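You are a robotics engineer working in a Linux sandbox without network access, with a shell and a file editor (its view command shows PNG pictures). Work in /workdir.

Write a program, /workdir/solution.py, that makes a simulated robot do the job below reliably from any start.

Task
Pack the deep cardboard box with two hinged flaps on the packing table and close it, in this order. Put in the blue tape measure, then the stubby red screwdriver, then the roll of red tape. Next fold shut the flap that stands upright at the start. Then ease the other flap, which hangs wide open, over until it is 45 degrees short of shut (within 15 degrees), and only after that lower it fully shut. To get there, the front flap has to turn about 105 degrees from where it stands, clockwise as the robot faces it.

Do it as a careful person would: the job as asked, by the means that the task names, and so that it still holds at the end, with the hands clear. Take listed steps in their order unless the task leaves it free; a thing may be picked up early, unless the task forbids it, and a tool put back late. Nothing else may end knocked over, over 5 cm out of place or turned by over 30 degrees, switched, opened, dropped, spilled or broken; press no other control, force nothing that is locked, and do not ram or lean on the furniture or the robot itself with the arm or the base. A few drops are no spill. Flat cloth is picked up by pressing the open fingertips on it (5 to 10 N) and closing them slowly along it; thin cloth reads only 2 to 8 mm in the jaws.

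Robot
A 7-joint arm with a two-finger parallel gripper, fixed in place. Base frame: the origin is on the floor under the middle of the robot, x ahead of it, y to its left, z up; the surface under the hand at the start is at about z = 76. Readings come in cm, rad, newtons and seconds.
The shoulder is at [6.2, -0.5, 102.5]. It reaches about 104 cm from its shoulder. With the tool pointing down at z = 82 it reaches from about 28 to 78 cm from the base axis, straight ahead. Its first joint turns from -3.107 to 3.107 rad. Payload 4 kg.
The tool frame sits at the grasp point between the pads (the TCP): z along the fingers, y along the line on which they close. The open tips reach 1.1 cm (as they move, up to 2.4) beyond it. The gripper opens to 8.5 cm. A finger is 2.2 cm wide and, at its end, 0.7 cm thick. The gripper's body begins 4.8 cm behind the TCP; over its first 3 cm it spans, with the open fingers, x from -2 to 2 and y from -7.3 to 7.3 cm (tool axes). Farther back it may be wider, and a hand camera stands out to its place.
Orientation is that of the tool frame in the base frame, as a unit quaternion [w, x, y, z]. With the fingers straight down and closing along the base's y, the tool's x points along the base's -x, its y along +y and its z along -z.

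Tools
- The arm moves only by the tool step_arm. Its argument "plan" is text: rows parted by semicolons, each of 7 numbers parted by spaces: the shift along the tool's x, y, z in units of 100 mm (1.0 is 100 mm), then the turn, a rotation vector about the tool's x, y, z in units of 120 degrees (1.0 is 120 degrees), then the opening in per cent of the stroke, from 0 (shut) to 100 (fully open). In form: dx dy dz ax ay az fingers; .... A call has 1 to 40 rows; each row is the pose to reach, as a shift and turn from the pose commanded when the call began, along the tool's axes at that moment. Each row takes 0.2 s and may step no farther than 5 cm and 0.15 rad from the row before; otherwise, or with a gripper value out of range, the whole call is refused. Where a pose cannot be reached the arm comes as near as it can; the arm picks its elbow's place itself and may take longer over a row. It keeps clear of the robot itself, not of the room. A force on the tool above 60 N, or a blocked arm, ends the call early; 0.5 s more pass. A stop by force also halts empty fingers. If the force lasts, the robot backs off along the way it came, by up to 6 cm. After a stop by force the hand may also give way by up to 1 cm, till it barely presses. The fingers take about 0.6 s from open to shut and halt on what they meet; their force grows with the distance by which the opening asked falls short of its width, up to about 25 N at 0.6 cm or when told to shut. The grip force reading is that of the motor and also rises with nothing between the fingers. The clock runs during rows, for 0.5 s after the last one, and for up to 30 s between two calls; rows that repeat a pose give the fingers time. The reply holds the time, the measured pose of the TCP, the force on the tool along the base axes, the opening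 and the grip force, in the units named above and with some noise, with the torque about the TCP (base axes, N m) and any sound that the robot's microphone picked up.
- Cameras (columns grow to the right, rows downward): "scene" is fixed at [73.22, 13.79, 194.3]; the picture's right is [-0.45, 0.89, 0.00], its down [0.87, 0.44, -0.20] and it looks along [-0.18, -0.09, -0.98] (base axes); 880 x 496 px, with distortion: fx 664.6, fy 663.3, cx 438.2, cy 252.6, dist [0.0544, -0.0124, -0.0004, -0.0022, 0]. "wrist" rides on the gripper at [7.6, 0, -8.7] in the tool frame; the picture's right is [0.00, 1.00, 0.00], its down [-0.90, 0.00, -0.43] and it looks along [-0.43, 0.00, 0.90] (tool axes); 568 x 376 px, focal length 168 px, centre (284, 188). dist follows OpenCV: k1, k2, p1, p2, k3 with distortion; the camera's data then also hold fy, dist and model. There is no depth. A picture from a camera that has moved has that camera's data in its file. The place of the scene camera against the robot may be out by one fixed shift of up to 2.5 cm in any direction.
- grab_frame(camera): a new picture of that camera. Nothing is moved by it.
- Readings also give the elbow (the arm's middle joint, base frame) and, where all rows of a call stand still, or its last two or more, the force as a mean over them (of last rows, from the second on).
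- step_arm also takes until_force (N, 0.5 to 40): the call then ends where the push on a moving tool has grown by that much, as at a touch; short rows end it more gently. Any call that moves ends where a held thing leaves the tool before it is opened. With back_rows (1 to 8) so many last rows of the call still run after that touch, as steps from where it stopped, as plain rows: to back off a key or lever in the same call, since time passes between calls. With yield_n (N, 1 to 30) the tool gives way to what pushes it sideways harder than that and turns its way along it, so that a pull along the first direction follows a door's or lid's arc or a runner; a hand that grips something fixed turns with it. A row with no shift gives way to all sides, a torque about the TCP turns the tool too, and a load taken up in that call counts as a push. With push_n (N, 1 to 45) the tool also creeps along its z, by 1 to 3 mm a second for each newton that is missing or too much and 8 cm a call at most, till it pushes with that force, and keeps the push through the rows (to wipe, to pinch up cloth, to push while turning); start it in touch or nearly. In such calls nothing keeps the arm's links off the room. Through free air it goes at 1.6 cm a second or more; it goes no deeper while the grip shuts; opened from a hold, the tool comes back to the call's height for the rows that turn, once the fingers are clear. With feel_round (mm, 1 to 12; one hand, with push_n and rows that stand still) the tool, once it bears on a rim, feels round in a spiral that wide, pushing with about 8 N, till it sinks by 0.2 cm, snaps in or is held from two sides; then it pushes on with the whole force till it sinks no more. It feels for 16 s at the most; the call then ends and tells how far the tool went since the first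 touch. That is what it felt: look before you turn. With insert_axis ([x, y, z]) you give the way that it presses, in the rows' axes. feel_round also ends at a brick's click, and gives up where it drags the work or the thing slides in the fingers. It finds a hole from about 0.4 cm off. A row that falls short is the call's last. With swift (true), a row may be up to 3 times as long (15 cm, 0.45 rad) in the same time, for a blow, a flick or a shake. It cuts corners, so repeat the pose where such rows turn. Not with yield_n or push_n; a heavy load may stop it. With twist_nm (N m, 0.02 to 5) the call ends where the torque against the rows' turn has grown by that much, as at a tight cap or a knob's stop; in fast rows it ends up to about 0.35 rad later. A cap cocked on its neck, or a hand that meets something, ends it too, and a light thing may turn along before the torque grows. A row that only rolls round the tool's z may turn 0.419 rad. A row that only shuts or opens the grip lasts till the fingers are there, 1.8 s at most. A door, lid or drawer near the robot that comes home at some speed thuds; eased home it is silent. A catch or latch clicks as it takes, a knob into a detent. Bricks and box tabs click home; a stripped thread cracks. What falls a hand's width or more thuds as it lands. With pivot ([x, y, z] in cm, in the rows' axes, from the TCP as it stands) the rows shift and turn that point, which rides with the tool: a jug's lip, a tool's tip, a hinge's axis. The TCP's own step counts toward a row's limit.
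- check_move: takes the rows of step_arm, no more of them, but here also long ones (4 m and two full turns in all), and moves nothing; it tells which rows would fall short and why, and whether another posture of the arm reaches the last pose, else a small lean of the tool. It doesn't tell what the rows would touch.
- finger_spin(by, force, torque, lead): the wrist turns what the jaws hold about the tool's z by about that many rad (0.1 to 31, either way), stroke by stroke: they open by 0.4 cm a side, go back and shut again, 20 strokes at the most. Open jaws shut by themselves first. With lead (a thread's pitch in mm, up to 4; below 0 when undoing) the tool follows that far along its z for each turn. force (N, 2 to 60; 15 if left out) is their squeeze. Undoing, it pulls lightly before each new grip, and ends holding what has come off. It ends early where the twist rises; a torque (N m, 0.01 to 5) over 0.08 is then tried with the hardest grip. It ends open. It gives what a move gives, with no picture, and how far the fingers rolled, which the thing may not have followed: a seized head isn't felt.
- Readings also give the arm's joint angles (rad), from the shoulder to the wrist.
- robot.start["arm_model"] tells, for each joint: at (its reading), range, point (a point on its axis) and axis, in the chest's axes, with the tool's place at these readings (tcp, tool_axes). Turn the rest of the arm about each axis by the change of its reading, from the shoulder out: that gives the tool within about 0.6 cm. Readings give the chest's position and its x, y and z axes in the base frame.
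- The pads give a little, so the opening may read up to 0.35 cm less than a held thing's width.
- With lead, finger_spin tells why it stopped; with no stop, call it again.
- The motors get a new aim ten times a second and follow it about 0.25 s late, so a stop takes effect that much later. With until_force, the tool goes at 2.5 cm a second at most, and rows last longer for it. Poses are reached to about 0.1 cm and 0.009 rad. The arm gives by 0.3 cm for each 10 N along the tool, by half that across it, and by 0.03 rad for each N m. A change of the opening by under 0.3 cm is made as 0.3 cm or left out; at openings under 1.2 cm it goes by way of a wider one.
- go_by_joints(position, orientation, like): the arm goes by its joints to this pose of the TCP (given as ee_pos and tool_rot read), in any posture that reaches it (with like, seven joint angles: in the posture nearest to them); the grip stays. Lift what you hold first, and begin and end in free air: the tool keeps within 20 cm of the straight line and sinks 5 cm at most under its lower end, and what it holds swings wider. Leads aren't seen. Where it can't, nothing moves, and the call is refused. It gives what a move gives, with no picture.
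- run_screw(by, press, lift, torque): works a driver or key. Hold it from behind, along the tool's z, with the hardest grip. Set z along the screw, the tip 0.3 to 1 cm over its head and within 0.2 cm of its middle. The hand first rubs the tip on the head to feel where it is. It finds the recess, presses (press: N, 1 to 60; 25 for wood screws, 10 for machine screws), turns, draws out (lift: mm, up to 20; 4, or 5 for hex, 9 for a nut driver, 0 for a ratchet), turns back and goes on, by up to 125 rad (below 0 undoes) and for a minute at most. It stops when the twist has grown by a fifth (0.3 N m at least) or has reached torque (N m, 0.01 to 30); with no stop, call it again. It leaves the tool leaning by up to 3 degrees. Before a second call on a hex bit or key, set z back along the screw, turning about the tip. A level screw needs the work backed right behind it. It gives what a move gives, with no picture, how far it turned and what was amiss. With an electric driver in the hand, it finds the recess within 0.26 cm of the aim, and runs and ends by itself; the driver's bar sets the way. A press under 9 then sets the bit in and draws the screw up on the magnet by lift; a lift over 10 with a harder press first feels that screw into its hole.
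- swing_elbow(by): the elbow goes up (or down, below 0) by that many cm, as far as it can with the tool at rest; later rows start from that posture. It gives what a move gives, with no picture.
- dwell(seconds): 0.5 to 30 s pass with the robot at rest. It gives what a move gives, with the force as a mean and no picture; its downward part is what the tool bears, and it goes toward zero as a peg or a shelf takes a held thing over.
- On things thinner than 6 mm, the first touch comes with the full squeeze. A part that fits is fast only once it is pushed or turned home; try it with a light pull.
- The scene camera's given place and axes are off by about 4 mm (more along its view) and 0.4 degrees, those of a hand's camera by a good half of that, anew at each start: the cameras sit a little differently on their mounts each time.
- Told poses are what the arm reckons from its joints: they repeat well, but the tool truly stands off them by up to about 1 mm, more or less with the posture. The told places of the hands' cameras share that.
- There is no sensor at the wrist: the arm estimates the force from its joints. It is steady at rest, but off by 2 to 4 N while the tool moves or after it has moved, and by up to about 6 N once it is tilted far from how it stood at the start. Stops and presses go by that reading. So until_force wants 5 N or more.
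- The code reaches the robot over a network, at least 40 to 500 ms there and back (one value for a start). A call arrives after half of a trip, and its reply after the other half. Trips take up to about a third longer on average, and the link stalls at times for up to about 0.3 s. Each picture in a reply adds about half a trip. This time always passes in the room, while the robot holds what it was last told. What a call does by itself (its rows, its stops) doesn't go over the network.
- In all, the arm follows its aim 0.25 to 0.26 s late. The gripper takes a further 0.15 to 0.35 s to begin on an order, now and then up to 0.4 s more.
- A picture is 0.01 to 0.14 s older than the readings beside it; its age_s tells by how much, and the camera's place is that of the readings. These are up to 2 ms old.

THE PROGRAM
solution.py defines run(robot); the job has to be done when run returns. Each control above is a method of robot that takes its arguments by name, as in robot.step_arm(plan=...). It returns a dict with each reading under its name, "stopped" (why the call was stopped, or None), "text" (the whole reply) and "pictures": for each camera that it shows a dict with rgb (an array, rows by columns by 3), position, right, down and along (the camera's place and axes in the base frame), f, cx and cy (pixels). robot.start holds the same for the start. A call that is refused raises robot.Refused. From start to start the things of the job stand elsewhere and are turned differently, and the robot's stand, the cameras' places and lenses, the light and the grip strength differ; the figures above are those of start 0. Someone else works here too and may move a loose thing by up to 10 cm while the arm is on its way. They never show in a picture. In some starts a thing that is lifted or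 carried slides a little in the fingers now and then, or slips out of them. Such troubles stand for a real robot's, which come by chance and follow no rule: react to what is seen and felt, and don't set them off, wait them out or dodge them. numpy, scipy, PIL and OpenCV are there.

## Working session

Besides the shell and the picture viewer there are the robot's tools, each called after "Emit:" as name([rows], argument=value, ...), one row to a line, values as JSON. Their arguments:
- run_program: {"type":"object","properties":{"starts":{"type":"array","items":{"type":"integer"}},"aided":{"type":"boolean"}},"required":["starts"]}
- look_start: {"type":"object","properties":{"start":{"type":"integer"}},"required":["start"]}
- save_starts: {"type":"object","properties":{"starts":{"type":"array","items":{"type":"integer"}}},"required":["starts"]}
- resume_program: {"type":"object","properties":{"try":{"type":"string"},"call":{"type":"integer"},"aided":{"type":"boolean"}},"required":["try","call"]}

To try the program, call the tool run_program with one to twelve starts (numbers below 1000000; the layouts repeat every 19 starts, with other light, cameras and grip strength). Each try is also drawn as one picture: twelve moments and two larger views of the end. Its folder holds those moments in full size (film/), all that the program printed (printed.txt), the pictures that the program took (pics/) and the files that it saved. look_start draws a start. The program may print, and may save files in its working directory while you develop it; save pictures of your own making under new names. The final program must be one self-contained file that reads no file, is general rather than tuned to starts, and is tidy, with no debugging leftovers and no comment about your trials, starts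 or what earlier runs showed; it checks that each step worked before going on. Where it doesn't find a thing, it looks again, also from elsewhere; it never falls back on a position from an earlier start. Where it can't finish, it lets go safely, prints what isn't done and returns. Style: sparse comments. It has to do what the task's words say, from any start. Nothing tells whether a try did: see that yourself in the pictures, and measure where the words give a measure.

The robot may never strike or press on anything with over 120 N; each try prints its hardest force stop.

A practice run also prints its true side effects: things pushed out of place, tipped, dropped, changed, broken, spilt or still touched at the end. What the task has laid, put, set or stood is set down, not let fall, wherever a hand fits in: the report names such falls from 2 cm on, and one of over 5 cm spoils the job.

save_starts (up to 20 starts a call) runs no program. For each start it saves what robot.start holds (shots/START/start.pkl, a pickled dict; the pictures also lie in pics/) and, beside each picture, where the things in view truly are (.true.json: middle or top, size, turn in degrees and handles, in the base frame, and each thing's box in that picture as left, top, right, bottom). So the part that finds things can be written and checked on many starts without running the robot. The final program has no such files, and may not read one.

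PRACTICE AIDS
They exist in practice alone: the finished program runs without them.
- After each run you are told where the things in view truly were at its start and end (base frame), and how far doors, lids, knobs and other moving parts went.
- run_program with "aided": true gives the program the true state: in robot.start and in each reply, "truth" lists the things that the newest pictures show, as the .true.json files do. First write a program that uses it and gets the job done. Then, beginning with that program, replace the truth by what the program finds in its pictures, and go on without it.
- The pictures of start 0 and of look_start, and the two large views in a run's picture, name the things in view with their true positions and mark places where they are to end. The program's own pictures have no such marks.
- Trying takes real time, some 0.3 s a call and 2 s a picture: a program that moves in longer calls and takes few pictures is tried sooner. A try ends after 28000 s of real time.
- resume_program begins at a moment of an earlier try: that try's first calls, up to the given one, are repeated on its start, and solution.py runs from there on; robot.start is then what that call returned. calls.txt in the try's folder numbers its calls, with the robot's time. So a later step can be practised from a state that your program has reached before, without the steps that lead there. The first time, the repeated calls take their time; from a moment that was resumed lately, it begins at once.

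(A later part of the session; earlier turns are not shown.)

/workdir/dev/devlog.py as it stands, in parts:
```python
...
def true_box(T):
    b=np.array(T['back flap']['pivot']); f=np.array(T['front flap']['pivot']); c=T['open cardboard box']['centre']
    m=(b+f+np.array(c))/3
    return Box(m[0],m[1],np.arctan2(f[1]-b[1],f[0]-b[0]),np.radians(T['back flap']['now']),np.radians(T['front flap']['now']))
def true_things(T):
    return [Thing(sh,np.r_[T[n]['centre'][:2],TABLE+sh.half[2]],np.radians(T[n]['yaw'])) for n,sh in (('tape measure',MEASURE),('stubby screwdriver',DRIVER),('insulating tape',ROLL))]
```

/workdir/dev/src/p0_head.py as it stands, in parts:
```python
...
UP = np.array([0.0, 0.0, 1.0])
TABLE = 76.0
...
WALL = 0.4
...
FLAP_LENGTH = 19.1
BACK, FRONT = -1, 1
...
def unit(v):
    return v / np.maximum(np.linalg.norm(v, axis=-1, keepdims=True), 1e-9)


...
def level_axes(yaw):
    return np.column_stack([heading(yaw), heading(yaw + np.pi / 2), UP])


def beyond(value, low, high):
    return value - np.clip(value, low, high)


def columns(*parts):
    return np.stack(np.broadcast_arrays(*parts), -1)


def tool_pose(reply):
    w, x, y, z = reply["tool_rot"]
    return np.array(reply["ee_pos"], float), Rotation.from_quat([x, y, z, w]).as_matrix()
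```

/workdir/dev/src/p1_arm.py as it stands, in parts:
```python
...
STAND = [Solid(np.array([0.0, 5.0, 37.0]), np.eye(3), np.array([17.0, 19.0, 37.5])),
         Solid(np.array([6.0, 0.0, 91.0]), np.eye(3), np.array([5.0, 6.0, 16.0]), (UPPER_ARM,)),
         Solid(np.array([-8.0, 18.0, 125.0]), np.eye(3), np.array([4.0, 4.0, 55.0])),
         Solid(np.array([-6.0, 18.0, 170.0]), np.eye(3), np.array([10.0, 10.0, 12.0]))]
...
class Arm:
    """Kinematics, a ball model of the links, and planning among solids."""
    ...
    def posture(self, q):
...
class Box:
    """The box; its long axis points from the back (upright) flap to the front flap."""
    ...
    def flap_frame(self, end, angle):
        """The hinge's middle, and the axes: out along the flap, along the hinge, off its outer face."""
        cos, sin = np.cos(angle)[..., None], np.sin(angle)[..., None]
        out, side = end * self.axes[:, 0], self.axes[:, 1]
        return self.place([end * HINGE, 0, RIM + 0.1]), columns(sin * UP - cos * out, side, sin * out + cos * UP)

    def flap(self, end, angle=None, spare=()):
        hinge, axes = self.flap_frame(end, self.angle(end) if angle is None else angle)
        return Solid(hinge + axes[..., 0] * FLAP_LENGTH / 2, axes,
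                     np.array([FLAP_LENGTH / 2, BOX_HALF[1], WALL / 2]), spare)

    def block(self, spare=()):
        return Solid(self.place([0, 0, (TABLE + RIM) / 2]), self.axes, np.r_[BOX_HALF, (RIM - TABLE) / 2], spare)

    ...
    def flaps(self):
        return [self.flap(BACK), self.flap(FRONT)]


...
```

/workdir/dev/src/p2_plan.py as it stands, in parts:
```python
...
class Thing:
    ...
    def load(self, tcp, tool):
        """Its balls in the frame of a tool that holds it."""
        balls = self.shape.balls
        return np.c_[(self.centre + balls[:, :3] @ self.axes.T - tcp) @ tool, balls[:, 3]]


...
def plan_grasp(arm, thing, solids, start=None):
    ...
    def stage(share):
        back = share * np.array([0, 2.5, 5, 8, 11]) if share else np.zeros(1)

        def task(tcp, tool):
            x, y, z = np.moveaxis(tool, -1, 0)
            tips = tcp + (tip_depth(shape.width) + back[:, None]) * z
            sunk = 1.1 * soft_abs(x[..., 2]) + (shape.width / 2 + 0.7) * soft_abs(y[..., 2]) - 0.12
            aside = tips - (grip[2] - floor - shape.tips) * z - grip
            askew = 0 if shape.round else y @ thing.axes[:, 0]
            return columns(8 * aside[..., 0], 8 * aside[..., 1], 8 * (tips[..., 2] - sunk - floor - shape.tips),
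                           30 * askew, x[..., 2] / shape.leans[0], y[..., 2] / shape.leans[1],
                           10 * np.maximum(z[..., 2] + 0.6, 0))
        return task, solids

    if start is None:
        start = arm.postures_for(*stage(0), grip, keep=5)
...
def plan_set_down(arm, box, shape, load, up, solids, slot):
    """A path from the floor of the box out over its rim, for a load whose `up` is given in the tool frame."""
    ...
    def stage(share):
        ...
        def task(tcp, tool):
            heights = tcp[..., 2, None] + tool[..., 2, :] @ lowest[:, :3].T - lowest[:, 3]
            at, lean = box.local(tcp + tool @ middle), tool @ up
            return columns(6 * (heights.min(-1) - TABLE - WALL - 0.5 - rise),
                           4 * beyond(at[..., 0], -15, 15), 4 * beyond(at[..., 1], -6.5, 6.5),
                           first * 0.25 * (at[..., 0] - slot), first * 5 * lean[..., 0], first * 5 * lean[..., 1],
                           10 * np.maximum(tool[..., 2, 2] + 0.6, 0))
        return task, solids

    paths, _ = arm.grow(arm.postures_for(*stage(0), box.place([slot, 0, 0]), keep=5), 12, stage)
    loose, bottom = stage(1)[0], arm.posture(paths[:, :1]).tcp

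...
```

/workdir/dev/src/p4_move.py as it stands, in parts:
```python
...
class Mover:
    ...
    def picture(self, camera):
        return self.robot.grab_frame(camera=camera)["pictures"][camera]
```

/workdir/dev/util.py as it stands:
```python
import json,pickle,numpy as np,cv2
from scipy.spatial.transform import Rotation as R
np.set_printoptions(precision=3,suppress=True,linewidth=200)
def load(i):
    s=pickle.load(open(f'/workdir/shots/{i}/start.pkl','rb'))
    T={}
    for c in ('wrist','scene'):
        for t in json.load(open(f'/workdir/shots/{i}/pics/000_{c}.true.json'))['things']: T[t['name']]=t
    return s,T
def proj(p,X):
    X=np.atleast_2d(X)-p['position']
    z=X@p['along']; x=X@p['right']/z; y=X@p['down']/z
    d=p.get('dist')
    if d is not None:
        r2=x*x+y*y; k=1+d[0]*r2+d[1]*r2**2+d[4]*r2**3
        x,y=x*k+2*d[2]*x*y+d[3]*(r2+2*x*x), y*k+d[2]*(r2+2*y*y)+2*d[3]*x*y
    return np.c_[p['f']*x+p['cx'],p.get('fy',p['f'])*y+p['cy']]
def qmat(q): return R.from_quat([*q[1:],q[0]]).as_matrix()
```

Emit:
run_program(starts=[13,11,6,5], aided=true)

```text
start 13: the program ran to its end; ended at 224 s after 125 calls; force stops 0; side effects: none; picture: runs/006_start13/film.png
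truly, at the start (base frame, cm): tape measure middle [45.5, 66.0, 79.3], turned -158.0 degrees; open cardboard box middle [58.6, 22.8, 89.5], turned -90.0 degrees; stubby screwdriver middle [42.1, 52.7, 77.6], turned -104.0 degrees; insulating tape middle [33.3, 44.8, 76.9], turned 44.0 degrees; back flap middle [78.4, 23.0, 112.6], turned to 90.0 degrees (shut 0.0, open 170.0); front flap middle [30.4, 22.6, 107.9], turned to 150.3 degrees (shut 0.0, open 170.0)
truly, at the end (base frame, cm): tape measure middle [67.6, 23.4, 79.7], turned -167.0 degrees; open cardboard box middle [58.6, 22.8, 89.5], turned -90.0 degrees; back flap middle [68.9, 22.9, 103.1], turned to -0.0 degrees (shut 0.0, open 170.0); front flap middle [48.5, 22.8, 103.2], turned to 0.4 degrees (shut 0.0, open 170.0)
truly, parts that move: back flap turns from 0 (shut) to 170 (open) degrees: 90 at the start, 0 to 90 on the way, -0 at the end; front flap turns from 0 (shut) to 170 (open) degrees: 150.3 at the start, 0.4 to 150.6 on the way, 0.4 at the end
18.97, 124.81] F[-2.6, -1.7, -0.3] w0.00 g24 dq 0.07 
  #86 step_arm t157.6 [62.21, 20.84, 108.59] F[0.0, -0.3, 0.2] w0.00 g24 
  #87 step_arm t160.5 [61.99, 20.6, 105.94] F[1.3, 0.7, 0.0] w0.00 g25 
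dev [-0.01 -0.   -0.03  0.    0.02 -0.   -0.  ]
  #88 picture wrist push
  #89 picture scene push
0.3 150.6
  #90 step_arm t162.6 [61.29, 22.32, 113.41] F[-2.0, -2.3, -2.0] w0.00 g25 
  #91 dwell t166.3 [61.3, 22.32, 113.41] F[-1.6, -2.1, -2.6] w0.00 g24 
  #92 picture wrist pushed
  #93 picture scene pushed
0.3 150.6
  #94 go_by_joints t169.2 [47.27, 18.0, 125.36] F[-1.8, 0.2, -0.9] w0.00 g25 dq 0.01 
  #95 picture wrist flap
  #96 picture scene flap
  #97 go_by_joints t172.4 [39.25, 15.28, 125.73] F[-1.1, -1.2, 0.3] w0.00 g25 dq 0.00 
  #98 go_by_joints t174.2 [28.89, 9.62, 124.71] F[-1.0, -3.4, 0.9] w0.00 g24 dq 0.03 
  #99 go_by_joints t179.0 [19.5, 11.31, 119.31] F[-3.4, -0.8, -0.3] w0.00 g25 dq 0.01 
  #100 go_by_joints t180.7 [16.66, 16.77, 116.08] F[-2.9, -1.4, 1.7] w0.00 g24 dq 0.01 
  #101 go_by_joints t182.0 [16.51, 16.54, 111.19] F[-1.7, -1.1, 0.6] w0.00 g24 dq 0.02 
  #102 step_arm t188.7 [46.31, 15.63, 118.36] F[-2.2, -2.7, 2.2] w0.00 g25 
  #103 step_arm t191.8 [48.47, 15.43, 116.65] F[-4.1, -1.6, 0.9] w0.00 g25 
dev [-0.06  0.   -0.05 -0.   -0.02 -0.    0.02]
  #104 picture wrist push
  #105 picture scene push
0.1 45.2
  #106 step_arm t194.2 [42.74, 22.01, 121.52] F[-1.5, -2.5, -0.3] w0.00 g24 
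  #107 dwell t198.0 [42.74, 22.09, 121.48] F[-2.1, -2.3, 0.3] w0.00 g24 
  #108 picture wrist pushed
  #109 picture scene pushed
0.1 45.2
  #110 go_by_joints t201.9 [46.73, 19.01, 123.32] F[-2.4, -0.7, 0.5] w0.00 g24 dq 0.07 
  #111 go_by_joints t205.1 [47.3, 17.98, 125.21] F[-2.9, -1.9, 0.6] w0.00 g25 dq 0.01 
  #112 picture wrist flap
  #113 picture scene flap
  #114 go_by_joints t208.0 [47.43, 28.03, 124.55] F[-0.7, -0.3, -0.4] w0.00 g25 dq 0.00 
  #115 step_arm t211.5 [55.37, 23.41, 108.7] F[-0.8, -1.0, -0.3] w0.00 g25 
  #116 step_arm t214.6 [55.72, 22.86, 106.01] F[-0.2, -1.9, 0.7] w0.00 g24 
dev [-0.    0.   -0.01 -0.    0.01  0.   -0.  ]
  #117 picture wrist push
  #118 picture scene push
-0.0 0.4
  #119 step_arm t216.6 [55.53, 23.65, 113.31] F[-1.9, -1.2, -1.6] w0.00 g24 
  #120 dwell t220.3 [55.52, 23.64, 113.34] F[-2.2, -1.4, -1.5] w0.00 g25 
  #121 picture wrist pushed
  #122 picture scene pushed
-0.0 0.4
  #123 go_by_joints t223.2 [47.3, 17.96, 125.31] F[-0.1, -0.4, 0.3] w0.00 g25 dq 0.02 
  #124 picture wrist flap
  #125 picture scene flap

start 11: the program crashed; ended at 26 s after 16 calls; force stops 0; side effects: tape is still touched; picture: runs/006_start11/film.png
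truly, at the start (base frame, cm): tape measure middle [49.6, 17.0, 79.3], turned 90.0 degrees; open cardboard box middle [84.6, -10.0, 89.5], turned 174.0 degrees; stubby screwdriver middle [40.4, 25.0, 77.6], turned 81.0 degrees; insulating tape middle [47.3, -12.3, 76.9], turned -17.0 degrees; back flap middle [82.7, -29.7, 112.6], turned to 90.0 degrees (shut 0.0, open 170.0); front flap middle [87.3, 18.1, 107.9], turned to 150.3 degrees (shut 0.0, open 170.0)
truly, at the end (base frame, cm): tape measure middle [49.4, 16.8, 90.3], turned 90.0 degrees; open cardboard box middle [84.6, -10.0, 89.5], turned 174.0 degrees; stubby screwdriver middle [40.4, 25.0, 77.6], turned 81.0 degrees; insulating tape middle [47.3, -12.3, 76.9], turned -17.0 degrees; back flap middle [82.7, -29.7, 112.6], turned to 90.0 degrees (shut 0.0, open 170.0); front flap middle [87.3, 18.1, 107.9], turned to 150.3 degrees (shut 0.0, open 170.0)
truly, parts that move: back flap turns from 0 (shut) to 170 (open) degrees: 90 at the start, 90 to 90 on the way, 90 at the end; front flap turns from 0 (shut) to 170 (open) degrees: 150.3 at the start, 150.3 to 150.3 on the way, 150.3 at the end
  #1 go_by_joints t4.6 [56.12, 3.39, 126.14] F[0.3, 0.4, 1.4] w8.53 g0 dq 0.07 
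  #2 go_by_joints t9.2 [71.67, -8.41, 123.82] F[0.4, 0.1, 1.5] w8.53 g0 dq 0.06 
  #3 picture wrist box
  #4 picture scene box
  #5 step_arm t11.3 [71.64, -8.39, 123.86] F[1.1, -0.1, 1.5] w6.00 g0 
  #6 go_by_joints t13.2 [70.64, 0.04, 113.56] F[-0.3, 1.7, 1.7] w6.00 g0 dq 0.01 
  #7 go_by_joints t15.2 [63.17, 9.8, 102.16] F[1.4, 0.4, 1.0] w6.00 g0 dq 0.02 
  #8 go_by_joints t17.1 [49.31, 16.82, 92.0] F[1.7, -0.5, 1.2] w6.00 g0 dq 0.01 
  #9 picture wrist pre0
  #10 picture scene pre0
  #11 step_arm t18.7 [49.64, 16.98, 85.99] F[-0.3, -0.9, 1.8] w6.00 g0 
  #12 step_arm t21.3 [49.63, 16.99, 81.0] F[0.7, -0.7, 1.9] w6.00 g0 
  #13 picture wrist at0
miss [ 0.00131236 -0.03773247  0.00517018] truth [0. 0. 0.]
  #14 step_arm t23.5 [49.63, 16.98, 81.05] F[0.6, -1.5, 4.6] w3.20 g43 
  #15 step_arm t25.6 [49.32, 16.76, 92.07] F[0.6, -0.4, -2.2] w3.20 g42 
  #16 picture wrist lift0
Traceback (most recent call last):
  File "solution.py", line 633, in run
    try: job(robot)
         ~~~^^^^^^^
  File "solution.py", line 661, in job
    if not m.travel(p[-1],room(k+1)): print('travel stopped'); snap('lost',True); return
                    ~^^^^
TypeError: 'NoneType' object is not subscriptable

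start 6: the program crashed; ended at 166 s after 85 calls; force stops 0; side effects: none; picture: runs/006_start6/film.png
truly, at the start (base frame, cm): tape measure middle [71.6, 30.4, 79.3], turned 177.0 degrees; open cardboard box middle [54.8, -18.0, 89.5], turned 106.0 degrees; stubby screwdriver middle [40.0, 19.9, 77.6], turned -66.0 degrees; insulating tape middle [53.8, 35.4, 76.9], turned 64.0 degrees; back flap middle [35.8, -23.6, 112.6], turned to 90.0 degrees (shut 0.0, open 170.0); front flap middle [81.9, -10.1, 107.9], turned to 150.3 degrees (shut 0.0, open 170.0)
truly, at the end (base frame, cm): tape measure middle [46.0, -18.8, 79.7], turned 143.0 degrees; open cardboard box middle [54.8, -18.0, 89.5], turned 106.0 degrees; stubby screwdriver middle [62.3, -12.2, 78.0], turned 69.0 degrees; insulating tape middle [49.6, 30.9, 76.9], turned 65.0 degrees; back flap middle [35.8, -23.6, 112.6], turned to 90.0 degrees (shut 0.0, open 170.0); front flap middle [81.9, -10.1, 107.9], turned to 150.4 degrees (shut 0.0, open 170.0)
truly, parts that move: back flap turns from 0 (shut) to 170 (open) degrees: 90 at the start, 90 to 90 on the way, 90 at the end; front flap turns from 0 (shut) to 170 (open) degrees: 150.3 at the start, 150.3 to 150.4 on the way, 150.4 at the end
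 35.6, 78.44] F[-0.4, -0.8, 5.5] w0.00 g18 
  #67 step_arm t128.2 [53.59, 35.21, 89.19] F[0.5, 0.3, 0.4] w0.00 g18 
  #68 picture wrist lift2
  #69 go_by_joints t130.6 [56.37, 24.21, 93.45] F[-0.6, 0.4, -0.9] w0.00 g18 dq 0.01 
  #70 go_by_joints t133.2 [63.59, 11.26, 102.33] F[-1.2, 0.6, 1.0] w0.00 g18 dq 0.03 
  #71 go_by_joints t134.9 [63.31, 0.85, 109.43] F[-1.4, 1.7, 0.7] w0.00 g18 dq 0.01 
  #72 go_by_joints t137.2 [67.82, -17.58, 111.59] F[0.0, 1.3, 1.8] w0.00 g18 dq 0.02 
  #73 picture wrist over2
  #74 step_arm t142.5 [54.97, -18.98, 81.42] F[-1.4, -1.2, 1.6] w0.00 g18 
dev [-0.01  0.   -0.03  0.    0.03  0.   -0.02]
  #75 step_arm t145.3 [55.01, -19.09, 78.86] F[-1.5, 0.0, 6.7] w0.00 g17 
down [ 0.0271832   0.02357311 -0.55047835]
expected [ 54.98180251 -19.35109732  77.37890814]
  #76 step_arm t148.0 [55.02, -19.1, 78.85] F[0.1, -0.8, 1.6] w7.49 g0 
  #77 step_arm t150.4 [60.86, -17.09, 92.77] F[-1.6, -0.6, 0.1] w7.49 g0 
  #78 picture wrist left2
  #79 step_arm t154.1 [67.86, -17.59, 111.57] F[-0.7, 0.6, 0.9] w7.45 g0 
  #80 picture wrist out2
TRUE [49.6, 30.9, 76.9] 0 box [54.8, -18.0, 89.5]
  #81 step_arm t157.0 [67.86, -17.6, 111.57] F[-0.9, 0.4, 1.1] w0.00 g14 
  #82 go_by_joints t159.9 [55.03, -23.91, 118.5] F[0.5, 0.9, 0.9] w0.00 g14 dq 0.04 
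  #83 go_by_joints t163.0 [45.65, -22.44, 123.53] F[1.0, 0.2, 0.8] w0.00 g14 dq 0.04 
  #84 go_by_joints t165.6 [38.6, -26.38, 128.76] F[0.1, 1.2, 1.0] w0.00 g14 dq 0.01 
  #85 go_by_joints REFUSED it found no way there; nothing moved
Traceback (most recent call last):
  File "solution.py", line 633, in run
    try: job(robot)
         ~~~^^^^^^^
  File "solution.py", line 676, in job
    assert m.travel(p[0],room(3))
           ~~~~~~~~^^^^^^^^^^^^^^
  File "solution.py", line 587, in travel
    if not self.hop(q):
           ~~~~~~~~^^^
  File "solution.py", line 576, in hop
    reply = self.robot.go_by_joints(position=now.tcp.tolist(), orientation=[w, x, y, z], like=q.tolist())
  File "solution.py", line 607, in g
    try: r=f(**k)
           ~^^^^^
Refused: it found no way there; nothing moved

start 5: the program crashed; ended at 198 s after 99 calls; force stops 0; side effects: none; picture: runs/006_start5/film.png
truly, at the start (base frame, cm): tape measure middle [78.7, 20.8, 79.3], turned 178.0 degrees; open cardboard box middle [70.0, -7.4, 89.5], turned 3.0 degrees; stubby screwdriver middle [47.8, 10.3, 77.6], turned 33.0 degrees; insulating tape middle [33.7, 4.8, 76.9], turned -143.0 degrees; back flap middle [69.0, 12.3, 112.6], turned to 90.0 degrees (shut 0.0, open 170.0); front flap middle [71.4, -35.6, 107.9], turned to 150.3 degrees (shut 0.0, open 170.0)
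truly, at the end (base frame, cm): tape measure middle [71.3, 1.1, 79.7], turned -132.0 degrees; open cardboard box middle [70.0, -7.4, 89.5], turned 3.0 degrees; back flap middle [69.5, 2.9, 103.1], turned to 0.0 degrees (shut 0.0, open 170.0); front flap middle [71.4, -35.6, 107.9], turned to 150.7 degrees (shut 0.0, open 170.0)
truly, parts that move: back flap turns from 0 (shut) to 170 (open) degrees: 90 at the start, 0 to 90 on the way, 0 at the end; front flap turns from 0 (shut) to 170 (open) degrees: 150.3 at the start, 150.3 to 150.7 on the way, 150.7 at the end
.76003294 -6.66366222 77.6185795 ]
  #77 step_arm t153.5 [71.61, -6.69, 78.85] F[0.2, -0.7, 1.3] w7.49 g0 
  #78 step_arm t155.7 [71.0, -8.17, 92.36] F[2.1, 0.8, 0.7] w7.49 g0 
  #79 picture wrist left2
  #80 step_arm t159.5 [74.44, -10.57, 111.38] F[2.2, 1.1, 0.4] w7.49 g0 
  #81 picture wrist out2
TRUE [71.7, -6.7, 77.3] 0 box [70.0, -7.4, 89.5]
  #82 step_arm t162.3 [74.44, -10.55, 111.42] F[2.1, 1.2, 0.7] w0.00 g33 
  #83 go_by_joints t166.5 [69.67, -2.11, 119.39] F[1.2, -1.6, 2.0] w0.00 g33 dq 0.00 
  #84 go_by_joints t169.3 [62.9, 11.25, 129.84] F[0.9, -0.2, -0.5] w0.00 g33 dq 0.03 
  #85 go_by_joints t172.3 [60.94, 17.92, 126.18] F[2.5, -0.4, 1.6] w0.00 g33 dq 0.05 
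  #86 step_arm t178.0 [63.85, -3.52, 108.51] F[0.2, 1.0, 0.8] w0.00 g33 
  #87 step_arm t181.1 [63.78, -3.71, 106.01] F[0.4, 1.1, 2.1] w0.00 g33 
dev [-0.    0.   -0.01  0.    0.   -0.   -0.  ]
  #88 picture wrist push
  #89 picture scene push
0.0 150.7
  #90 step_arm t183.6 [64.63, -2.31, 113.31] F[0.5, -0.7, -0.1] w0.00 g33 
  #91 dwell t187.4 [64.63, -2.33, 113.27] F[0.7, -0.7, 0.1] w0.00 g33 
  #92 picture wrist pushed
  #93 picture scene pushed
0.0 150.7
  #94 go_by_joints t191.1 [57.79, -6.03, 125.33] F[1.8, 1.5, 0.7] w0.00 g33 dq 0.01 
  #95 picture wrist flap
  #96 picture scene flap
  #97 go_by_joints t194.8 [57.54, -8.42, 126.28] F[1.2, -0.5, 0.5] w0.00 g33 dq 0.01 
  #98 go_by_joints t197.5 [59.63, -16.3, 128.13] F[1.3, 1.0, 1.9] w0.00 g33 dq 0.02 
  #99 go_by_joints REFUSED it found no way there; nothing moved
Traceback (most recent call last):
  File "solution.py", line 633, in run
    try: job(robot)
         ~~~^^^^^^^
  File "solution.py", line 676, in job
    assert m.travel(p[0],room(3))
           ~~~~~~~~^^^^^^^^^^^^^^
  File "solution.py", line 587, in travel
    if not self.hop(q):
           ~~~~~~~~^^^
  File "solution.py", line 576, in hop
    reply = self.robot.go_by_joints(position=now.tcp.tolist(), orientation=[w, x, y, z], like=q.tolist())
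  File "solution.py", line 607, in g
    try: r=f(**k)
           ~^^^^^
Refused: it found no way there; nothing moved
```

```bash
cd /workdir/runs; grep -n -B9 -A3 "#66 " 006_start6/printed.txt | cut -c1-200; for r in 13 6 5; do grep -E "heard|stopped|MOVED|reach|down|TRUE" 006_start$r/printed.txt | cut -c1-130; done; cd ../dev; cat > d1.py <<'EOF'
exec(open('t_plan.py').read().split('for i in map')[0])
s,T=load(11); arm=Arm(s); box=true_box(T); th=true_things(T)[0]
L=pickle.load(open('../runs/006_start11/log.pkl','rb'))['log']
st=[l for l in L if l['tag']=='at0'][0]['state']; tcp,tool=tool_pose(st)
for k in range(4):
    plan_set_down(arm,box,th.shape,th.load(tcp,tool),tool[2],STAND,-9); print(last)
EOF
python3 d1.py
```

```text
68-  #58 go_by_joints t113.1 [61.02, 16.18, 98.44] F[-0.1, -1.1, 0.9] w8.50 g0 dq 0.01 
69-  #59 go_by_joints t115.1 [55.57, 27.78, 90.52] F[-0.3, -0.8, 0.6] w8.50 g0 dq 0.02 
70-  #60 go_by_joints t117.1 [53.57, 35.31, 89.13] F[0.2, -0.4, 0.4] w8.50 g0 dq 0.02 
71-  #61 picture wrist pre2
72-  #62 picture scene pre2
73-  #63 step_arm t119.8 [53.79, 35.42, 83.17] F[-0.7, 0.2, 1.3] w8.50 g0 
74-  #64 step_arm t122.6 [53.79, 35.4, 78.16] F[-0.4, -0.9, 1.3] w8.50 g0 
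75-  #65 picture wrist at2
76-miss [-0.02652787 -0.01229816 -0.00225404] truth [-4.2 -4.5  0. ]
77:  #66 step_arm t125.8 [53.85, 35.6, 78.44] F[-0.4, -0.8, 5.5] w0.00 g18 
78-  #67 step_arm t128.2 [53.59, 35.21, 89.19] F[0.5, 0.3, 0.4] w0.00 g18 
79-  #68 picture wrist lift2
80-  #69 go_by_joints t130.6 [56.37, 24.21, 93.45] F[-0.6, 0.4, -0.9] w0.00 g18 dq 0.01 
down [ 0.05131763  0.02998387 -0.48062169]
TRUE [67.6, 23.4, 79.7] 1 box [58.6, 22.8, 89.5]
  #51 step_arm t90.8 [52.12, 22.5, 79.19] F[-0.9, -1.1, 0.7] w3.60 g32 stopped in row 10: the force on the tool changed by as much
down [-0.01120126  0.03987906 -0.51217895]
TRUE [49.8, 22.3, 78.0] 0 box [58.6, 22.8, 89.5]
  #75 step_arm t131.7 [59.46, 21.87, 78.7] F[0.0, -1.4, 1.2] w5.98 g31 stopped in row 11: the force on the tool changed by as much
down [ 0.03359218 -0.01759599 -0.4675722 ]
TRUE [59.5, 21.8, 77.3] 0 box [58.6, 22.8, 89.5]
  #23 step_arm t44.9 [46.03, -18.76, 81.5] F[-0.7, -0.2, -0.9] w3.20 g22 stopped in row 10: the force on the tool changed by as mu
down [ 0.03080551 -0.03998778 -0.3893958 ]
TRUE [46.0, -18.8, 79.7] 1 box [54.8, -18.0, 89.5]
  #49 step_arm t96.6 [61.46, -14.47, 79.09] F[-0.5, -0.5, 3.1] w3.51 g22 stopped in row 10: the force on the tool changed by as mu
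down [-0.0042976  -0.03573333 -0.49118669]
TRUE [62.3, -12.2, 78.0] 0 box [54.8, -18.0, 89.5]
down [ 0.0271832   0.02357311 -0.55047835]
TRUE [49.6, 30.9, 76.9] 0 box [54.8, -18.0, 89.5]
down [ 0.03411938 -0.01398701 -0.48403384]
TRUE [71.3, 1.1, 79.7] 1 box [70.0, -7.4, 89.5]
  #51 step_arm t101.7 [69.73, -14.08, 79.13] F[0.9, 0.7, 2.5] w0.59 g40 stopped in row 10: the force on the tool changed by as muc
down [ 0.07524546  0.04319735 -0.54042745]
TRUE [67.4, -11.7, 78.0] 0 box [70.0, -7.4, 89.5]
  #76 step_arm t151.7 [71.61, -6.69, 78.85] F[0.1, -0.7, 1.7] w6.19 g41 stopped in row 10: the force on the tool changed by as muc
down [-0.00736582  0.02501592 -0.4267682 ]
TRUE [71.7, -6.7, 77.3] 0 box [70.0, -7.4, 89.5]
{'gap': array([-1.376, -1.335, -1.327, -1.33 , -1.337]), 'cost': array([  72.91 , 1025.199, 1022.819, 1188.756, 1587.049]), 's': 'FAIL [-1.4 -1.3 -1.3 -1.3 -1.3] [  73. 1025. 1023. 1189. 1587.] [0.5 4.4 4.1 4.3 5. ]'}
{'gap': array([ 1.683,  1.683, -1.329, -1.331, -1.576]), 'cost': array([   5.471,    4.521, 1025.503, 1029.927, 1002.188]), 's': 'gap 1.7 cost    5 dev 0.00'}
{'gap': array([-1.326, -1.135, -1.099, -1.688, -1.916]), 'cost': array([1167.926, 1226.894,  837.721, 1580.202, 1211.417]), 's': 'FAIL [-1.3 -1.1 -1.1 -1.7 -1.9] [1168. 1227.  838. 1580. 1211.] [ 4.9  6.3  3.4 22.1  5.1]'}
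{'gap': array([-1.344, -1.377, -1.945, -1.368, -1.613]), 'cost': array([1024.846, 1189.742, 1100.558,  918.287, 1701.126]), 's': 'FAIL [-1.3 -1.4 -1.9 -1.4 -1.6] [1025. 1190. 1101.  918. 1701.] [ 4.4  5.4  2.7  2.7 22.9]'}
```

```bash
cd /workdir/runs; grep -A17 "picture wrist pre1" 006_start5/printed.txt | cut -c1-130; cd ../dev; cat >> lib.py <<'EOF'
def logs(run):
    d=pickle.load(open(f'/workdir/runs/{run}/log.pkl','rb'))
    for l in d['log']: l['pic']['rgb']=cv2.imdecode(l['pic']['rgb'],1)
    return d['start'],d['log']
def sheet(ims,cols,path='/tmp/a.png'):
    ims=list(ims)
    while len(ims)%cols: ims.append(np.zeros_like(ims[0]))
    cv2.imwrite(path,np.vstack([np.hstack(ims[r:r+cols]) for r in range(0,len(ims),cols)]))
def lab(im,t):
    im=np.ascontiguousarray(im); cv2.putText(im,str(t),(4,16),0,.55,(0,255,255),1,cv2.LINE_AA); return im
EOF
python3 -c "
from lib import *
s,L=logs('006_start5')
sheet([lab(l['pic']['rgb'][:,:,::-1],l['tag']) if l['tag']=='box' and 0 else lab(cv2.resize(l['pic']['rgb'][60:330,134:434,::-1],None,fx=1.0,fy=1.0),l['tag']) for l in L if l['cam']=='wrist' and l['tag'][-1] in '012'],6)
"
```

```text
  #37 picture wrist pre1
  #38 picture scene pre1
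  #39 step_arm t75.0 [45.89, 9.05, 83.68] F[0.0, -0.6, 2.1] w6.25 g0 
  #40 step_arm t77.8 [45.87, 9.1, 78.75] F[1.4, -0.4, 0.9] w6.25 g0 
  #41 picture wrist at1
miss [-0.03262185  0.03509949  0.02200994] truth [-2.8 -4.6  0. ]
  #42 step_arm t80.6 [45.89, 9.09, 78.77] F[1.1, 0.0, 1.2] w0.59 g39 
  #43 step_arm t83.0 [45.57, 8.89, 89.78] F[0.9, -0.7, 0.0] w0.59 g40 
  #44 picture wrist lift1
  #45 go_by_joints t85.8 [44.86, 3.24, 100.24] F[1.8, 2.0, 0.3] w0.59 g40 dq 0.06 
  #46 go_by_joints t88.0 [56.47, -8.69, 113.68] F[1.5, -0.1, -0.5] w0.59 g39 dq 0.04 
  #47 go_by_joints t91.6 [66.62, -12.53, 112.14] F[1.7, 0.4, 1.0] w0.59 g40 dq 0.01 
  #48 go_by_joints t93.5 [75.31, -18.11, 111.05] F[0.1, 1.2, 1.1] w0.59 g40 dq 0.05 
  #49 picture wrist over1
  #50 step_arm t98.5 [69.69, -14.12, 81.76] F[1.8, -0.3, -1.0] w0.59 g39 
dev [ 0.01 -0.    0.03  0.01 -0.03 -0.01  0.01]
  #51 step_arm t101.7 [69.73, -14.08, 79.13] F[0.9, 0.7, 2.5] w0.59 g40 stopped in row 10: the force on the tool changed by as muc
down [ 0.07524546  0.04319735 -0.54042745]
```

View /tmp/a.png

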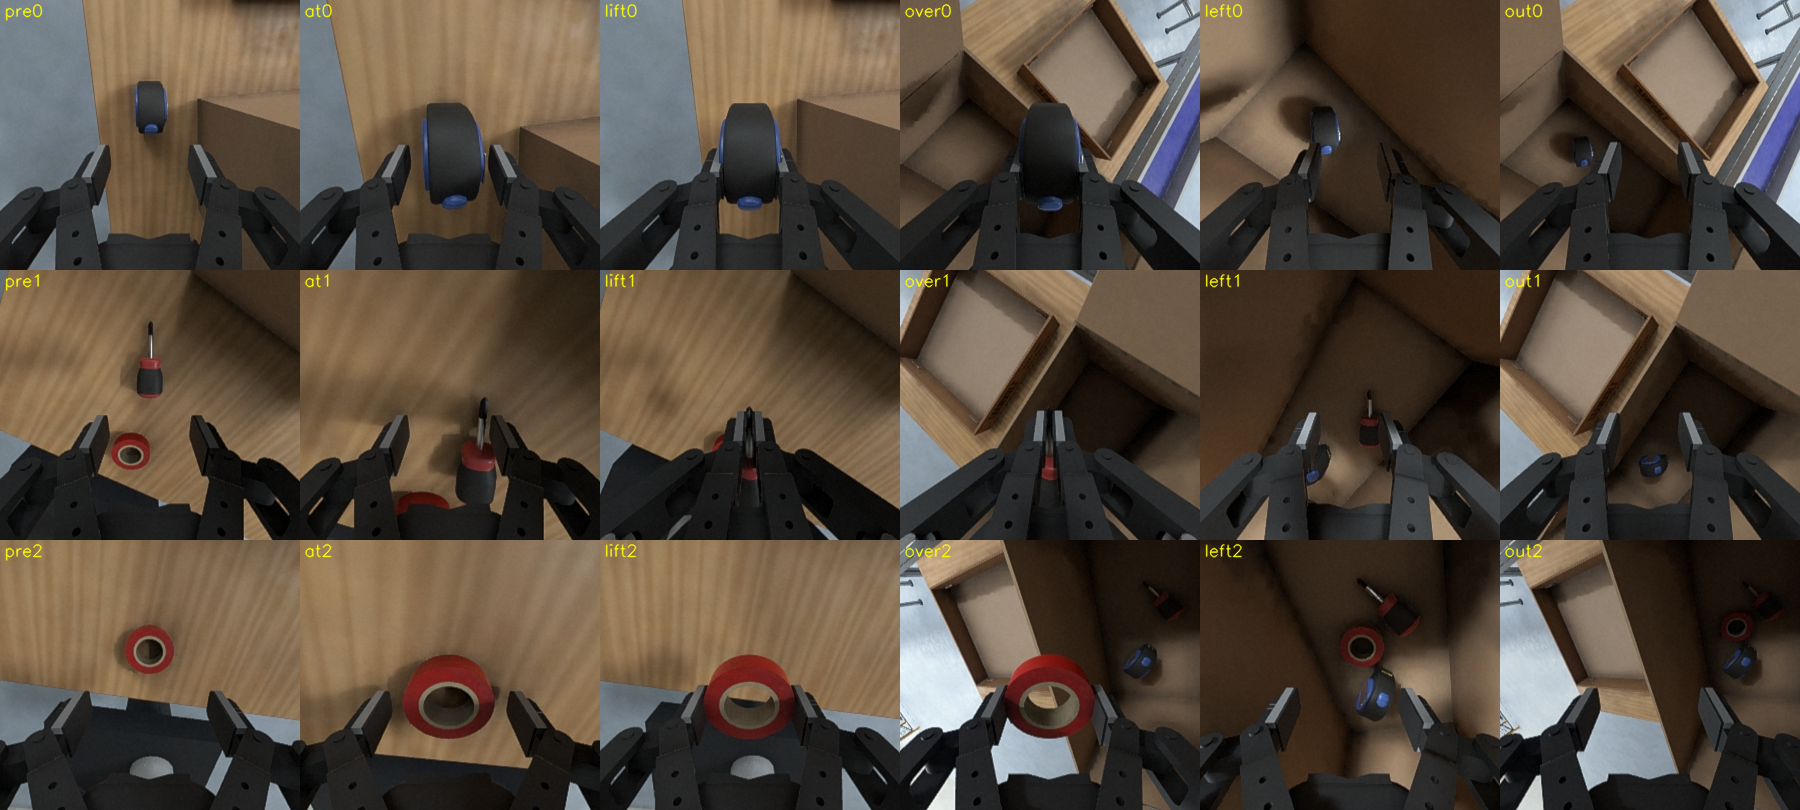

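```bash
cd /workdir/dev; python3 - <<'EOF'
s=open('src/p2_plan.py').read()
old=s[s.index("            at, lean = box.local(tcp + tool @ middle), tool @ up"):s.index("        return task, solids\n\n    paths, _")]
new='''            at, lean = box.local(tcp + tool @ middle), tool @ up
            sunk = np.maximum(RIM - tcp[..., 2], 0) / np.maximum(-tool[..., 2, 2], 0.5)
            neck = box.local(tcp - sunk[..., None] * tool[..., 2])
            return columns(6 * (heights.min(-1) - TABLE - WALL - 0.5 - rise),
                           4 * beyond(at[..., 0], -15, 15), 4 * beyond(at[..., 1], -6.5, 6.5),
                           4 * beyond(neck[..., 0], -15, 15), 4 * beyond(neck[..., 1], -5.5, 5.5),
                           first * 0.25 * (at[..., 0] - slot), first * 5 * lean[..., 0], first * 5 * lean[..., 1],
                           10 * np.maximum(tool[..., 2, 2] + 0.6, 0))
'''
s=s.replace(old,new)
open('src/p2_plan.py','w').write(s)
EOF
python3 d1.py | cut -c1-150
cat > src/p3_see.py <<'EOF'
# ---------------------------------------------------------------- seeing

def blocked(eye, points, solids):
    """Which points are hidden from the eye by the solids."""
    hidden = np.zeros(points.shape[:-1], bool)
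    for solid in solids:
        start = (eye - solid.centre) @ solid.axes
        ray = (points - eye) @ solid.axes + 1e-9
        a, b = (-solid.half - start) / ray, (solid.half - start) / ray
        enter, leave = np.minimum(a, b).max(-1), np.maximum(a, b).min(-1)
        hidden |= (enter < leave) & (leave > 0) & (enter < 1 - 0.7 / np.linalg.norm(ray, axis=-1))
    return hidden


def ramp(value, low, high):
    return np.clip((value - low) / (high - low), 0, 1)


def climb(score, start, steps, rounds):
    """Pattern search for the peak of a function that scores a batch of points."""
    best, steps = np.array(start, float), np.array(steps, float)
    moves = np.vstack([np.zeros(len(best)), np.eye(len(best)), -np.eye(len(best))])
    for _ in range(rounds):
        for _ in range(8):
            values = score(best + moves * steps)
            if values.argmax() == 0:
                break
            best += moves[values.argmax()] * steps
        steps /= 2
    return best, values.max()


class View:
    """A picture without lens distortion, with the robot's own body masked out."""

    def __init__(self, picture, arm, q, slack):
        self.eye = np.array(picture["position"], float)
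        self.axes = np.array([picture["right"], picture["down"], picture["along"]], float)
        self.lens = np.array([[picture["f"], 0, picture["cx"] - 0.5],
                              [0, picture.get("fy", picture["f"]), picture["cy"] - 0.5], [0, 0, 1]])
        rgb = np.asarray(picture["rgb"], np.float32)
        self.size = rgb.shape[1::-1]
        inside = np.ones(rgb.shape[:2], np.float32)
        if picture.get("dist") is not None:
            rgb, inside = (cv2.undistort(a, self.lens, np.array(picture["dist"], float)) for a in (rgb, inside))
        self.log = np.log(cv2.GaussianBlur(rgb, (0, 0), 0.7) + 8)
        coarse = np.stack(np.meshgrid(*(np.arange(1.5, n, 4) for n in self.size)), -1)
        self.rays = self.ray(coarse)
        balls = arm.balls(arm.posture(q)) - self.eye
        far, radius = np.linalg.norm(balls, axis=1), arm.radius + slack
        seen = far > radius + 2.5
        body = (self.rays @ balls[seen].T > np.sqrt(far[seen] ** 2 - radius[seen] ** 2)).any(-1)
        self.free = self.enlarge(~body) * cv2.erode(inside, np.ones((7, 7)), borderValue=0).round()
        self.slopes = {}

    def enlarge(self, coarse):
        return cv2.resize(coarse.astype(np.float32), self.size, interpolation=cv2.INTER_NEAREST)

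    def ray(self, pixels):
        return unit(np.concatenate([pixels, np.ones_like(pixels[..., :1])], -1) @ np.linalg.inv(self.lens).T @ self.axes)

    def on_level(self, rays, height):
        return self.eye + rays * ((height - self.eye[2]) / np.minimum(rays[..., 2:], -0.02))

    def project(self, points):
        p = (points - self.eye) @ (self.lens @ self.axes).T
        return np.where(p[..., 2:] > 1, p[..., :2] / np.maximum(p[..., 2:], 1), -1000)

    @staticmethod
    def sample(image, pixels):
        flat = np.clip(pixels, -1000, 3000).astype(np.float32).reshape(-1, pixels.shape[-2], 2)
        return cv2.remap(image, flat, None, cv2.INTER_LINEAR).reshape(pixels.shape[:-1] + image.shape[2:])

    def shows(self, points, solids=()):
        return (self.sample(self.free, self.project(points)) > 0.99) & ~blocked(self.eye, points, solids)

    def edge_strength(self, points, ways, blur):
        """From 0 to 1, how clear an edge runs through each point along its way."""
        if blur not in self.slopes:
            soft = cv2.GaussianBlur(self.log, (0, 0), blur)
            self.slopes[blur] = [cv2.Sobel(soft, -1, *d) * (blur + 0.7) / 8 for d in ((1, 0), (0, 1))]
        at = self.project(points)
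        run = unit(self.project(points + 0.2 * ways) - at)
        dx, dy = (self.sample(slope, at) for slope in self.slopes[blur])
        across = np.linalg.norm(dx * run[..., 1:] - dy * run[..., :1], axis=-1)
        along = np.linalg.norm(dx * run[..., :1] + dy * run[..., 1:], axis=-1)
        strength = np.maximum(across - 2 * along, 0)
        return strength / (strength + 0.08)

    def brown(self):
        red, green, blue = np.moveaxis(self.log, -1, 0)
        return ramp(red - blue, 0.2, 0.4) * ramp(red - 2 * green + blue, 0.45, 0.3)


def edge_points(lines):
    """Points along (from, to) lines, and the way of the line at each."""
    points, ways = [], []
    for a, b in np.array(lines, float):
        count = max(int(np.linalg.norm(b - a) / 1.3), 3)
        points.append(np.linspace(a, b, count + 2)[1:-1])
        ways.append(np.tile(unit(b - a), (count, 1)))
    return np.vstack(points), np.vstack(ways)


def carton_lines(half, top):
    """Rim, corners and foot of an open carton, in its own frame."""
    corners = np.array([(1, 1), (1, -1), (-1, -1), (-1, 1)])
    lines = []
    for a, b in zip(corners, np.roll(corners, 1, 0)):
        lines += [([*a * (half - WALL / 2), top], [*b * (half - WALL / 2), top]),
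                  ([*a * half, TABLE], [*b * half, TABLE]), ([*a * half, TABLE], [*a * half, top])]
    return lines


def flap_lines(box, end, angle):
    hinge, axes = box.flap_frame(end, angle)
    a, b, c, d = (hinge + axes @ [r * FLAP_LENGTH, s * BOX_HALF[1], 0] for r, s in ((0, 1), (1, 1), (1, -1), (0, -1)))
    return [(a, b), (b, c), (c, d)]


def fit_edges(views, lines, pose, solids_at, free_height=False, blurs=(3.0, 1.5, 0.6)):
    """Move a wire model onto the edges in the views. A pose is x, y, z, yaw; returns it and its mean strength."""
    local, local_ways = edge_points(lines)

    def placed(poses):
        turn = Rotation.from_rotvec(poses[:, 3:] * UP).as_matrix().swapaxes(1, 2)
        return local @ turn + poses[:, None, :3], local_ways @ turn

    for blur in blurs:
        solids = solids_at(pose)
        shown = [view.shows(placed(np.array([pose]))[0][0], solids) for view in views]

        def score(poses):
            points, ways = placed(poses)
            total = sum(view.edge_strength(points, ways, blur) @ mask for view, mask in zip(views, shown))
            return total / (np.sum(shown) + 25)

        pose, strength = climb(score, pose, blur * np.array([0.3, 0.3, 0.5 * free_height, 0.012]), 4)
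    return pose, strength


def rim_guesses(view, half, height, count):
    """Poses (x, y, 0, yaw) at which a brown rectangle of this size shows at this height."""
    cell, size = 0.6, 360
    long, wide = np.round(half / cell).astype(int)
    layers = np.dstack([cv2.GaussianBlur(view.log, (0, 0), 0.8), view.free])
    brown, found = view.brown(), []
    for yaw in np.radians(np.arange(0, 180, 3)):
        axes = level_axes(yaw)
        corner = np.array([45.0, 0, height]) - axes @ [1, 1, 0] * cell * size / 2
        warp = view.lens @ view.axes @ columns(cell * axes[:, 0], cell * axes[:, 1], corner - view.eye)
        flat, flat_brown = (cv2.warpPerspective(a, warp, (size, size), flags=cv2.INTER_LINEAR | cv2.WARP_INVERSE_MAP)
                            for a in (layers, brown))
        depth = warp[2] @ np.array([*np.meshgrid(np.arange(size), np.arange(size)), np.ones((size, size))]).reshape(3, -1)
        valid = cv2.erode(flat[..., 3], np.ones((3, 3))) * (depth.reshape(size, size) > 5)
        dx, dy = (np.abs(cv2.Sobel(flat[..., :3], -1, *d)) @ np.float32([1, 1, 1]) / 8 for d in ((1, 0), (0, 1)))
        total = 0
        for axis, across, along, reach, span in ((0, dy, dx, wide, (2 * long, 1)), (1, dx, dy, long, (1, 2 * wide))):
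            edge = np.maximum(across - 2 * along, 0)
            edge = cv2.dilate(np.float32(valid * edge / (edge + 0.12)), np.ones((3, 3)))
            line = cv2.blur(edge, span) * max(span) / (2 * long)
            total = total + np.roll(line, reach, axis) + np.roll(line, -reach, axis)
        filled = (cv2.blur(np.float32(flat_brown * valid), (2 * long, 2 * wide))
                  / (cv2.blur(np.float32(valid), (2 * long, 2 * wide)) + 0.05))
        total = np.float32(total * filled)
        rows, cols = np.nonzero((total == cv2.dilate(total, np.ones((11, 11)))) & (total > 0.3))
        found += [(total[r, c], *(corner + axes @ [c, r, 0] * cell)[:2], 0, yaw) for r, c in zip(rows, cols)]
    picks = []
    for _, *pose in sorted(found, reverse=True):
        if all(np.hypot(pose[0] - p[0], pose[1] - p[1]) > 4 or abs(np.sin(pose[3] - p[3])) > 0.15 for p in picks):
            picks.append(pose)
        if len(picks) == count:
            break
    return np.array(picks).reshape(-1, 4)


def fit_box(views, box, free_height=False, blurs=(3.0, 1.5, 0.6)):
    """The box moved onto its edges in the views, their strength, and how much too high it appears."""
    def at(pose):
        return replace(box, x=pose[0], y=pose[1], yaw=pose[3])

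    home = at(np.zeros(4))
    lines = carton_lines(BOX_HALF, RIM) + flap_lines(home, BACK, box.back) + flap_lines(home, FRONT, box.front)
    pose, strength = fit_edges(views, lines, [box.x, box.y, 0, box.yaw],
                               lambda p: [s._replace(centre=s.centre + p[2] * UP) for s in at(p).flaps() + [at(p).block()]],
                               free_height, blurs)
    return at(pose), strength, pose[2]


def search_box(view, like, free_height):
    fits = [fit_box([view], replace(like, x=x, y=y, yaw=yaw + flip), free_height)
            for x, y, _, yaw in rim_guesses(view, BOX_HALF, RIM, 12) for flip in (0, np.pi)]
    return max(fits, key=lambda fit: fit[1], default=(None, 0, 0))


def flap_angle(views, box, end):
    """The angle at which a flap's outline shows best, and the strength of its edges there."""
    angles, scores = np.radians(np.arange(-2, 176, 1.0)), []
    for angle in angles:
        points, ways = edge_points(flap_lines(box, end, angle))
        shown = [view.shows(points, [box.block(), box.flap(-end)]) for view in views]
        total = sum(view.edge_strength(points, ways, 1.0) @ mask for view, mask in zip(views, shown))
        scores.append(total / (np.sum(shown) + 10))
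    return angles[np.argmax(scores)], max(scores)


EOF
cat > t_box.py <<'EOF'
from lib import *
import time,sys
for i in map(int,sys.argv[1:]):
    s,T=load(i); arm=Arm(s); tb=true_box(T); t0=time.time()
    v=View(s['pictures']['scene'],arm,np.array(s['joint angles']),2.5)
    G=rim_guesses(v,BOX_HALF,RIM,12); t1=time.time()
    fits=[fit_box([v],Box(x,y,yaw+f),True) for x,y,_,yaw in G for f in (0,np.pi)]
    k=int(np.argmax([f[1] for f in fits])); b,st,dz=fits[k]
    other=max(f[1] for f in fits if np.hypot(f[0].x-b.x,f[0].y-b.y)>2 or np.cos(f[0].yaw-b.yaw)<.99)
    print(i,'rank',k//2,'str %.2f next %.2f err %.2f %.2f %.2f yaw %.2f'%(st,other,b.x-tb.x,b.y-tb.y,dz,np.degrees(np.sin(b.yaw-tb.yaw))),np.cos(b.yaw-tb.yaw).round(),'t %.1f %.1f'%(t1-t0,time.time()-t1))
EOF
export OMP_NUM_THREADS=1; python3 t_box.py $(seq 0 18)
```

```text
{'gap': array([ 1.687,  1.694,  1.685, -0.704, -1.287]), 'cost': array([   5.212,    4.63 ,    4.518,  104.033, 1091.292]), 's': 'gap 1.7 cost    5 de
{'gap': array([-1.376,  1.696,  1.683,  1.685, -1.288]), 'cost': array([ 73.114,   4.745,   4.631,   4.518, 933.299]), 's': 'gap 1.7 cost    5 dev 0.0
{'gap': array([-1.191,  1.703,  1.687,  1.684,  1.727]), 'cost': array([68.539,  4.513,  4.702,  4.52 ,  5.656]), 's': 'gap 1.7 cost    5 dev 0.00'}
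{'gap': array([-0.449,  1.693,  1.685,  1.684, -1.282]), 'cost': array([  49.756,    4.949,    4.517,    4.516, 1213.541]), 's': 'gap 1.7 cost    5 de
0 rank 4 str 0.53 next 0.40 err 1.53 -1.75 -0.69 yaw -0.44 1.0 t 0.4 0.4
1 rank 4 str 0.58 next 0.45 err 0.59 -2.21 -1.59 yaw 0.26 1.0 t 0.5 0.5
2 rank 0 str 0.56 next 0.52 err 0.45 -1.00 -1.20 yaw -0.51 1.0 t 0.4 0.5
3 rank 2 str 0.61 next 0.50 err 0.32 1.77 -1.46 yaw -0.06 1.0 t 0.4 0.5
4 rank 5 str 0.59 next 0.46 err -0.01 1.17 -1.33 yaw 0.24 1.0 t 0.4 0.5
5 rank 1 str 0.58 next 0.41 err 0.34 -1.75 0.04 yaw -0.47 1.0 t 0.4 0.5
6 rank 8 str 0.57 next 0.42 err 0.67 -1.28 -1.09 yaw -0.41 1.0 t 0.4 0.5
7 rank 7 str 0.64 next 0.43 err -1.89 -0.88 -0.81 yaw 0.22 1.0 t 0.4 0.5
8 rank 4 str 0.51 next 0.36 err -1.03 1.01 -1.52 yaw 0.13 1.0 t 0.4 0.5
9 rank 4 str 0.55 next 0.50 err -0.44 2.18 -1.69 yaw -0.61 1.0 t 0.4 0.5
10 rank 0 str 0.59 next 0.47 err -0.56 2.12 -1.41 yaw -0.34 1.0 t 0.4 0.5
11 rank 3 str 0.52 next 0.34 err 0.55 -1.29 -0.64 yaw 0.10 1.0 t 0.4 0.5
12 rank 5 str 0.54 next 0.47 err 0.20 1.70 -1.35 yaw 0.57 1.0 t 0.4 0.6
13 rank 3 str 0.66 next 0.39 err -1.25 -1.50 -2.29 yaw -0.25 1.0 t 0.5 0.6
14 rank 3 str 0.63 next 0.40 err 0.54 -0.70 -1.82 yaw 0.35 1.0 t 0.4 0.5
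15 rank 3 str 0.57 next 0.38 err -1.52 -1.31 -1.82 yaw -0.14 1.0 t 0.4 0.5
16 rank 0 str 0.45 next 0.40 err -2.28 1.16 -20.85 yaw 0.98 -1.0 t 0.4 0.5
17 rank 6 str 0.55 next 0.47 err 0.26 2.76 -1.39 yaw -0.55 1.0 t 0.4 0.6
18 rank 5 str 0.46 next 0.46 err 0.31 -1.90 -2.01 yaw 0.09 1.0 t 0.4 0.6
```

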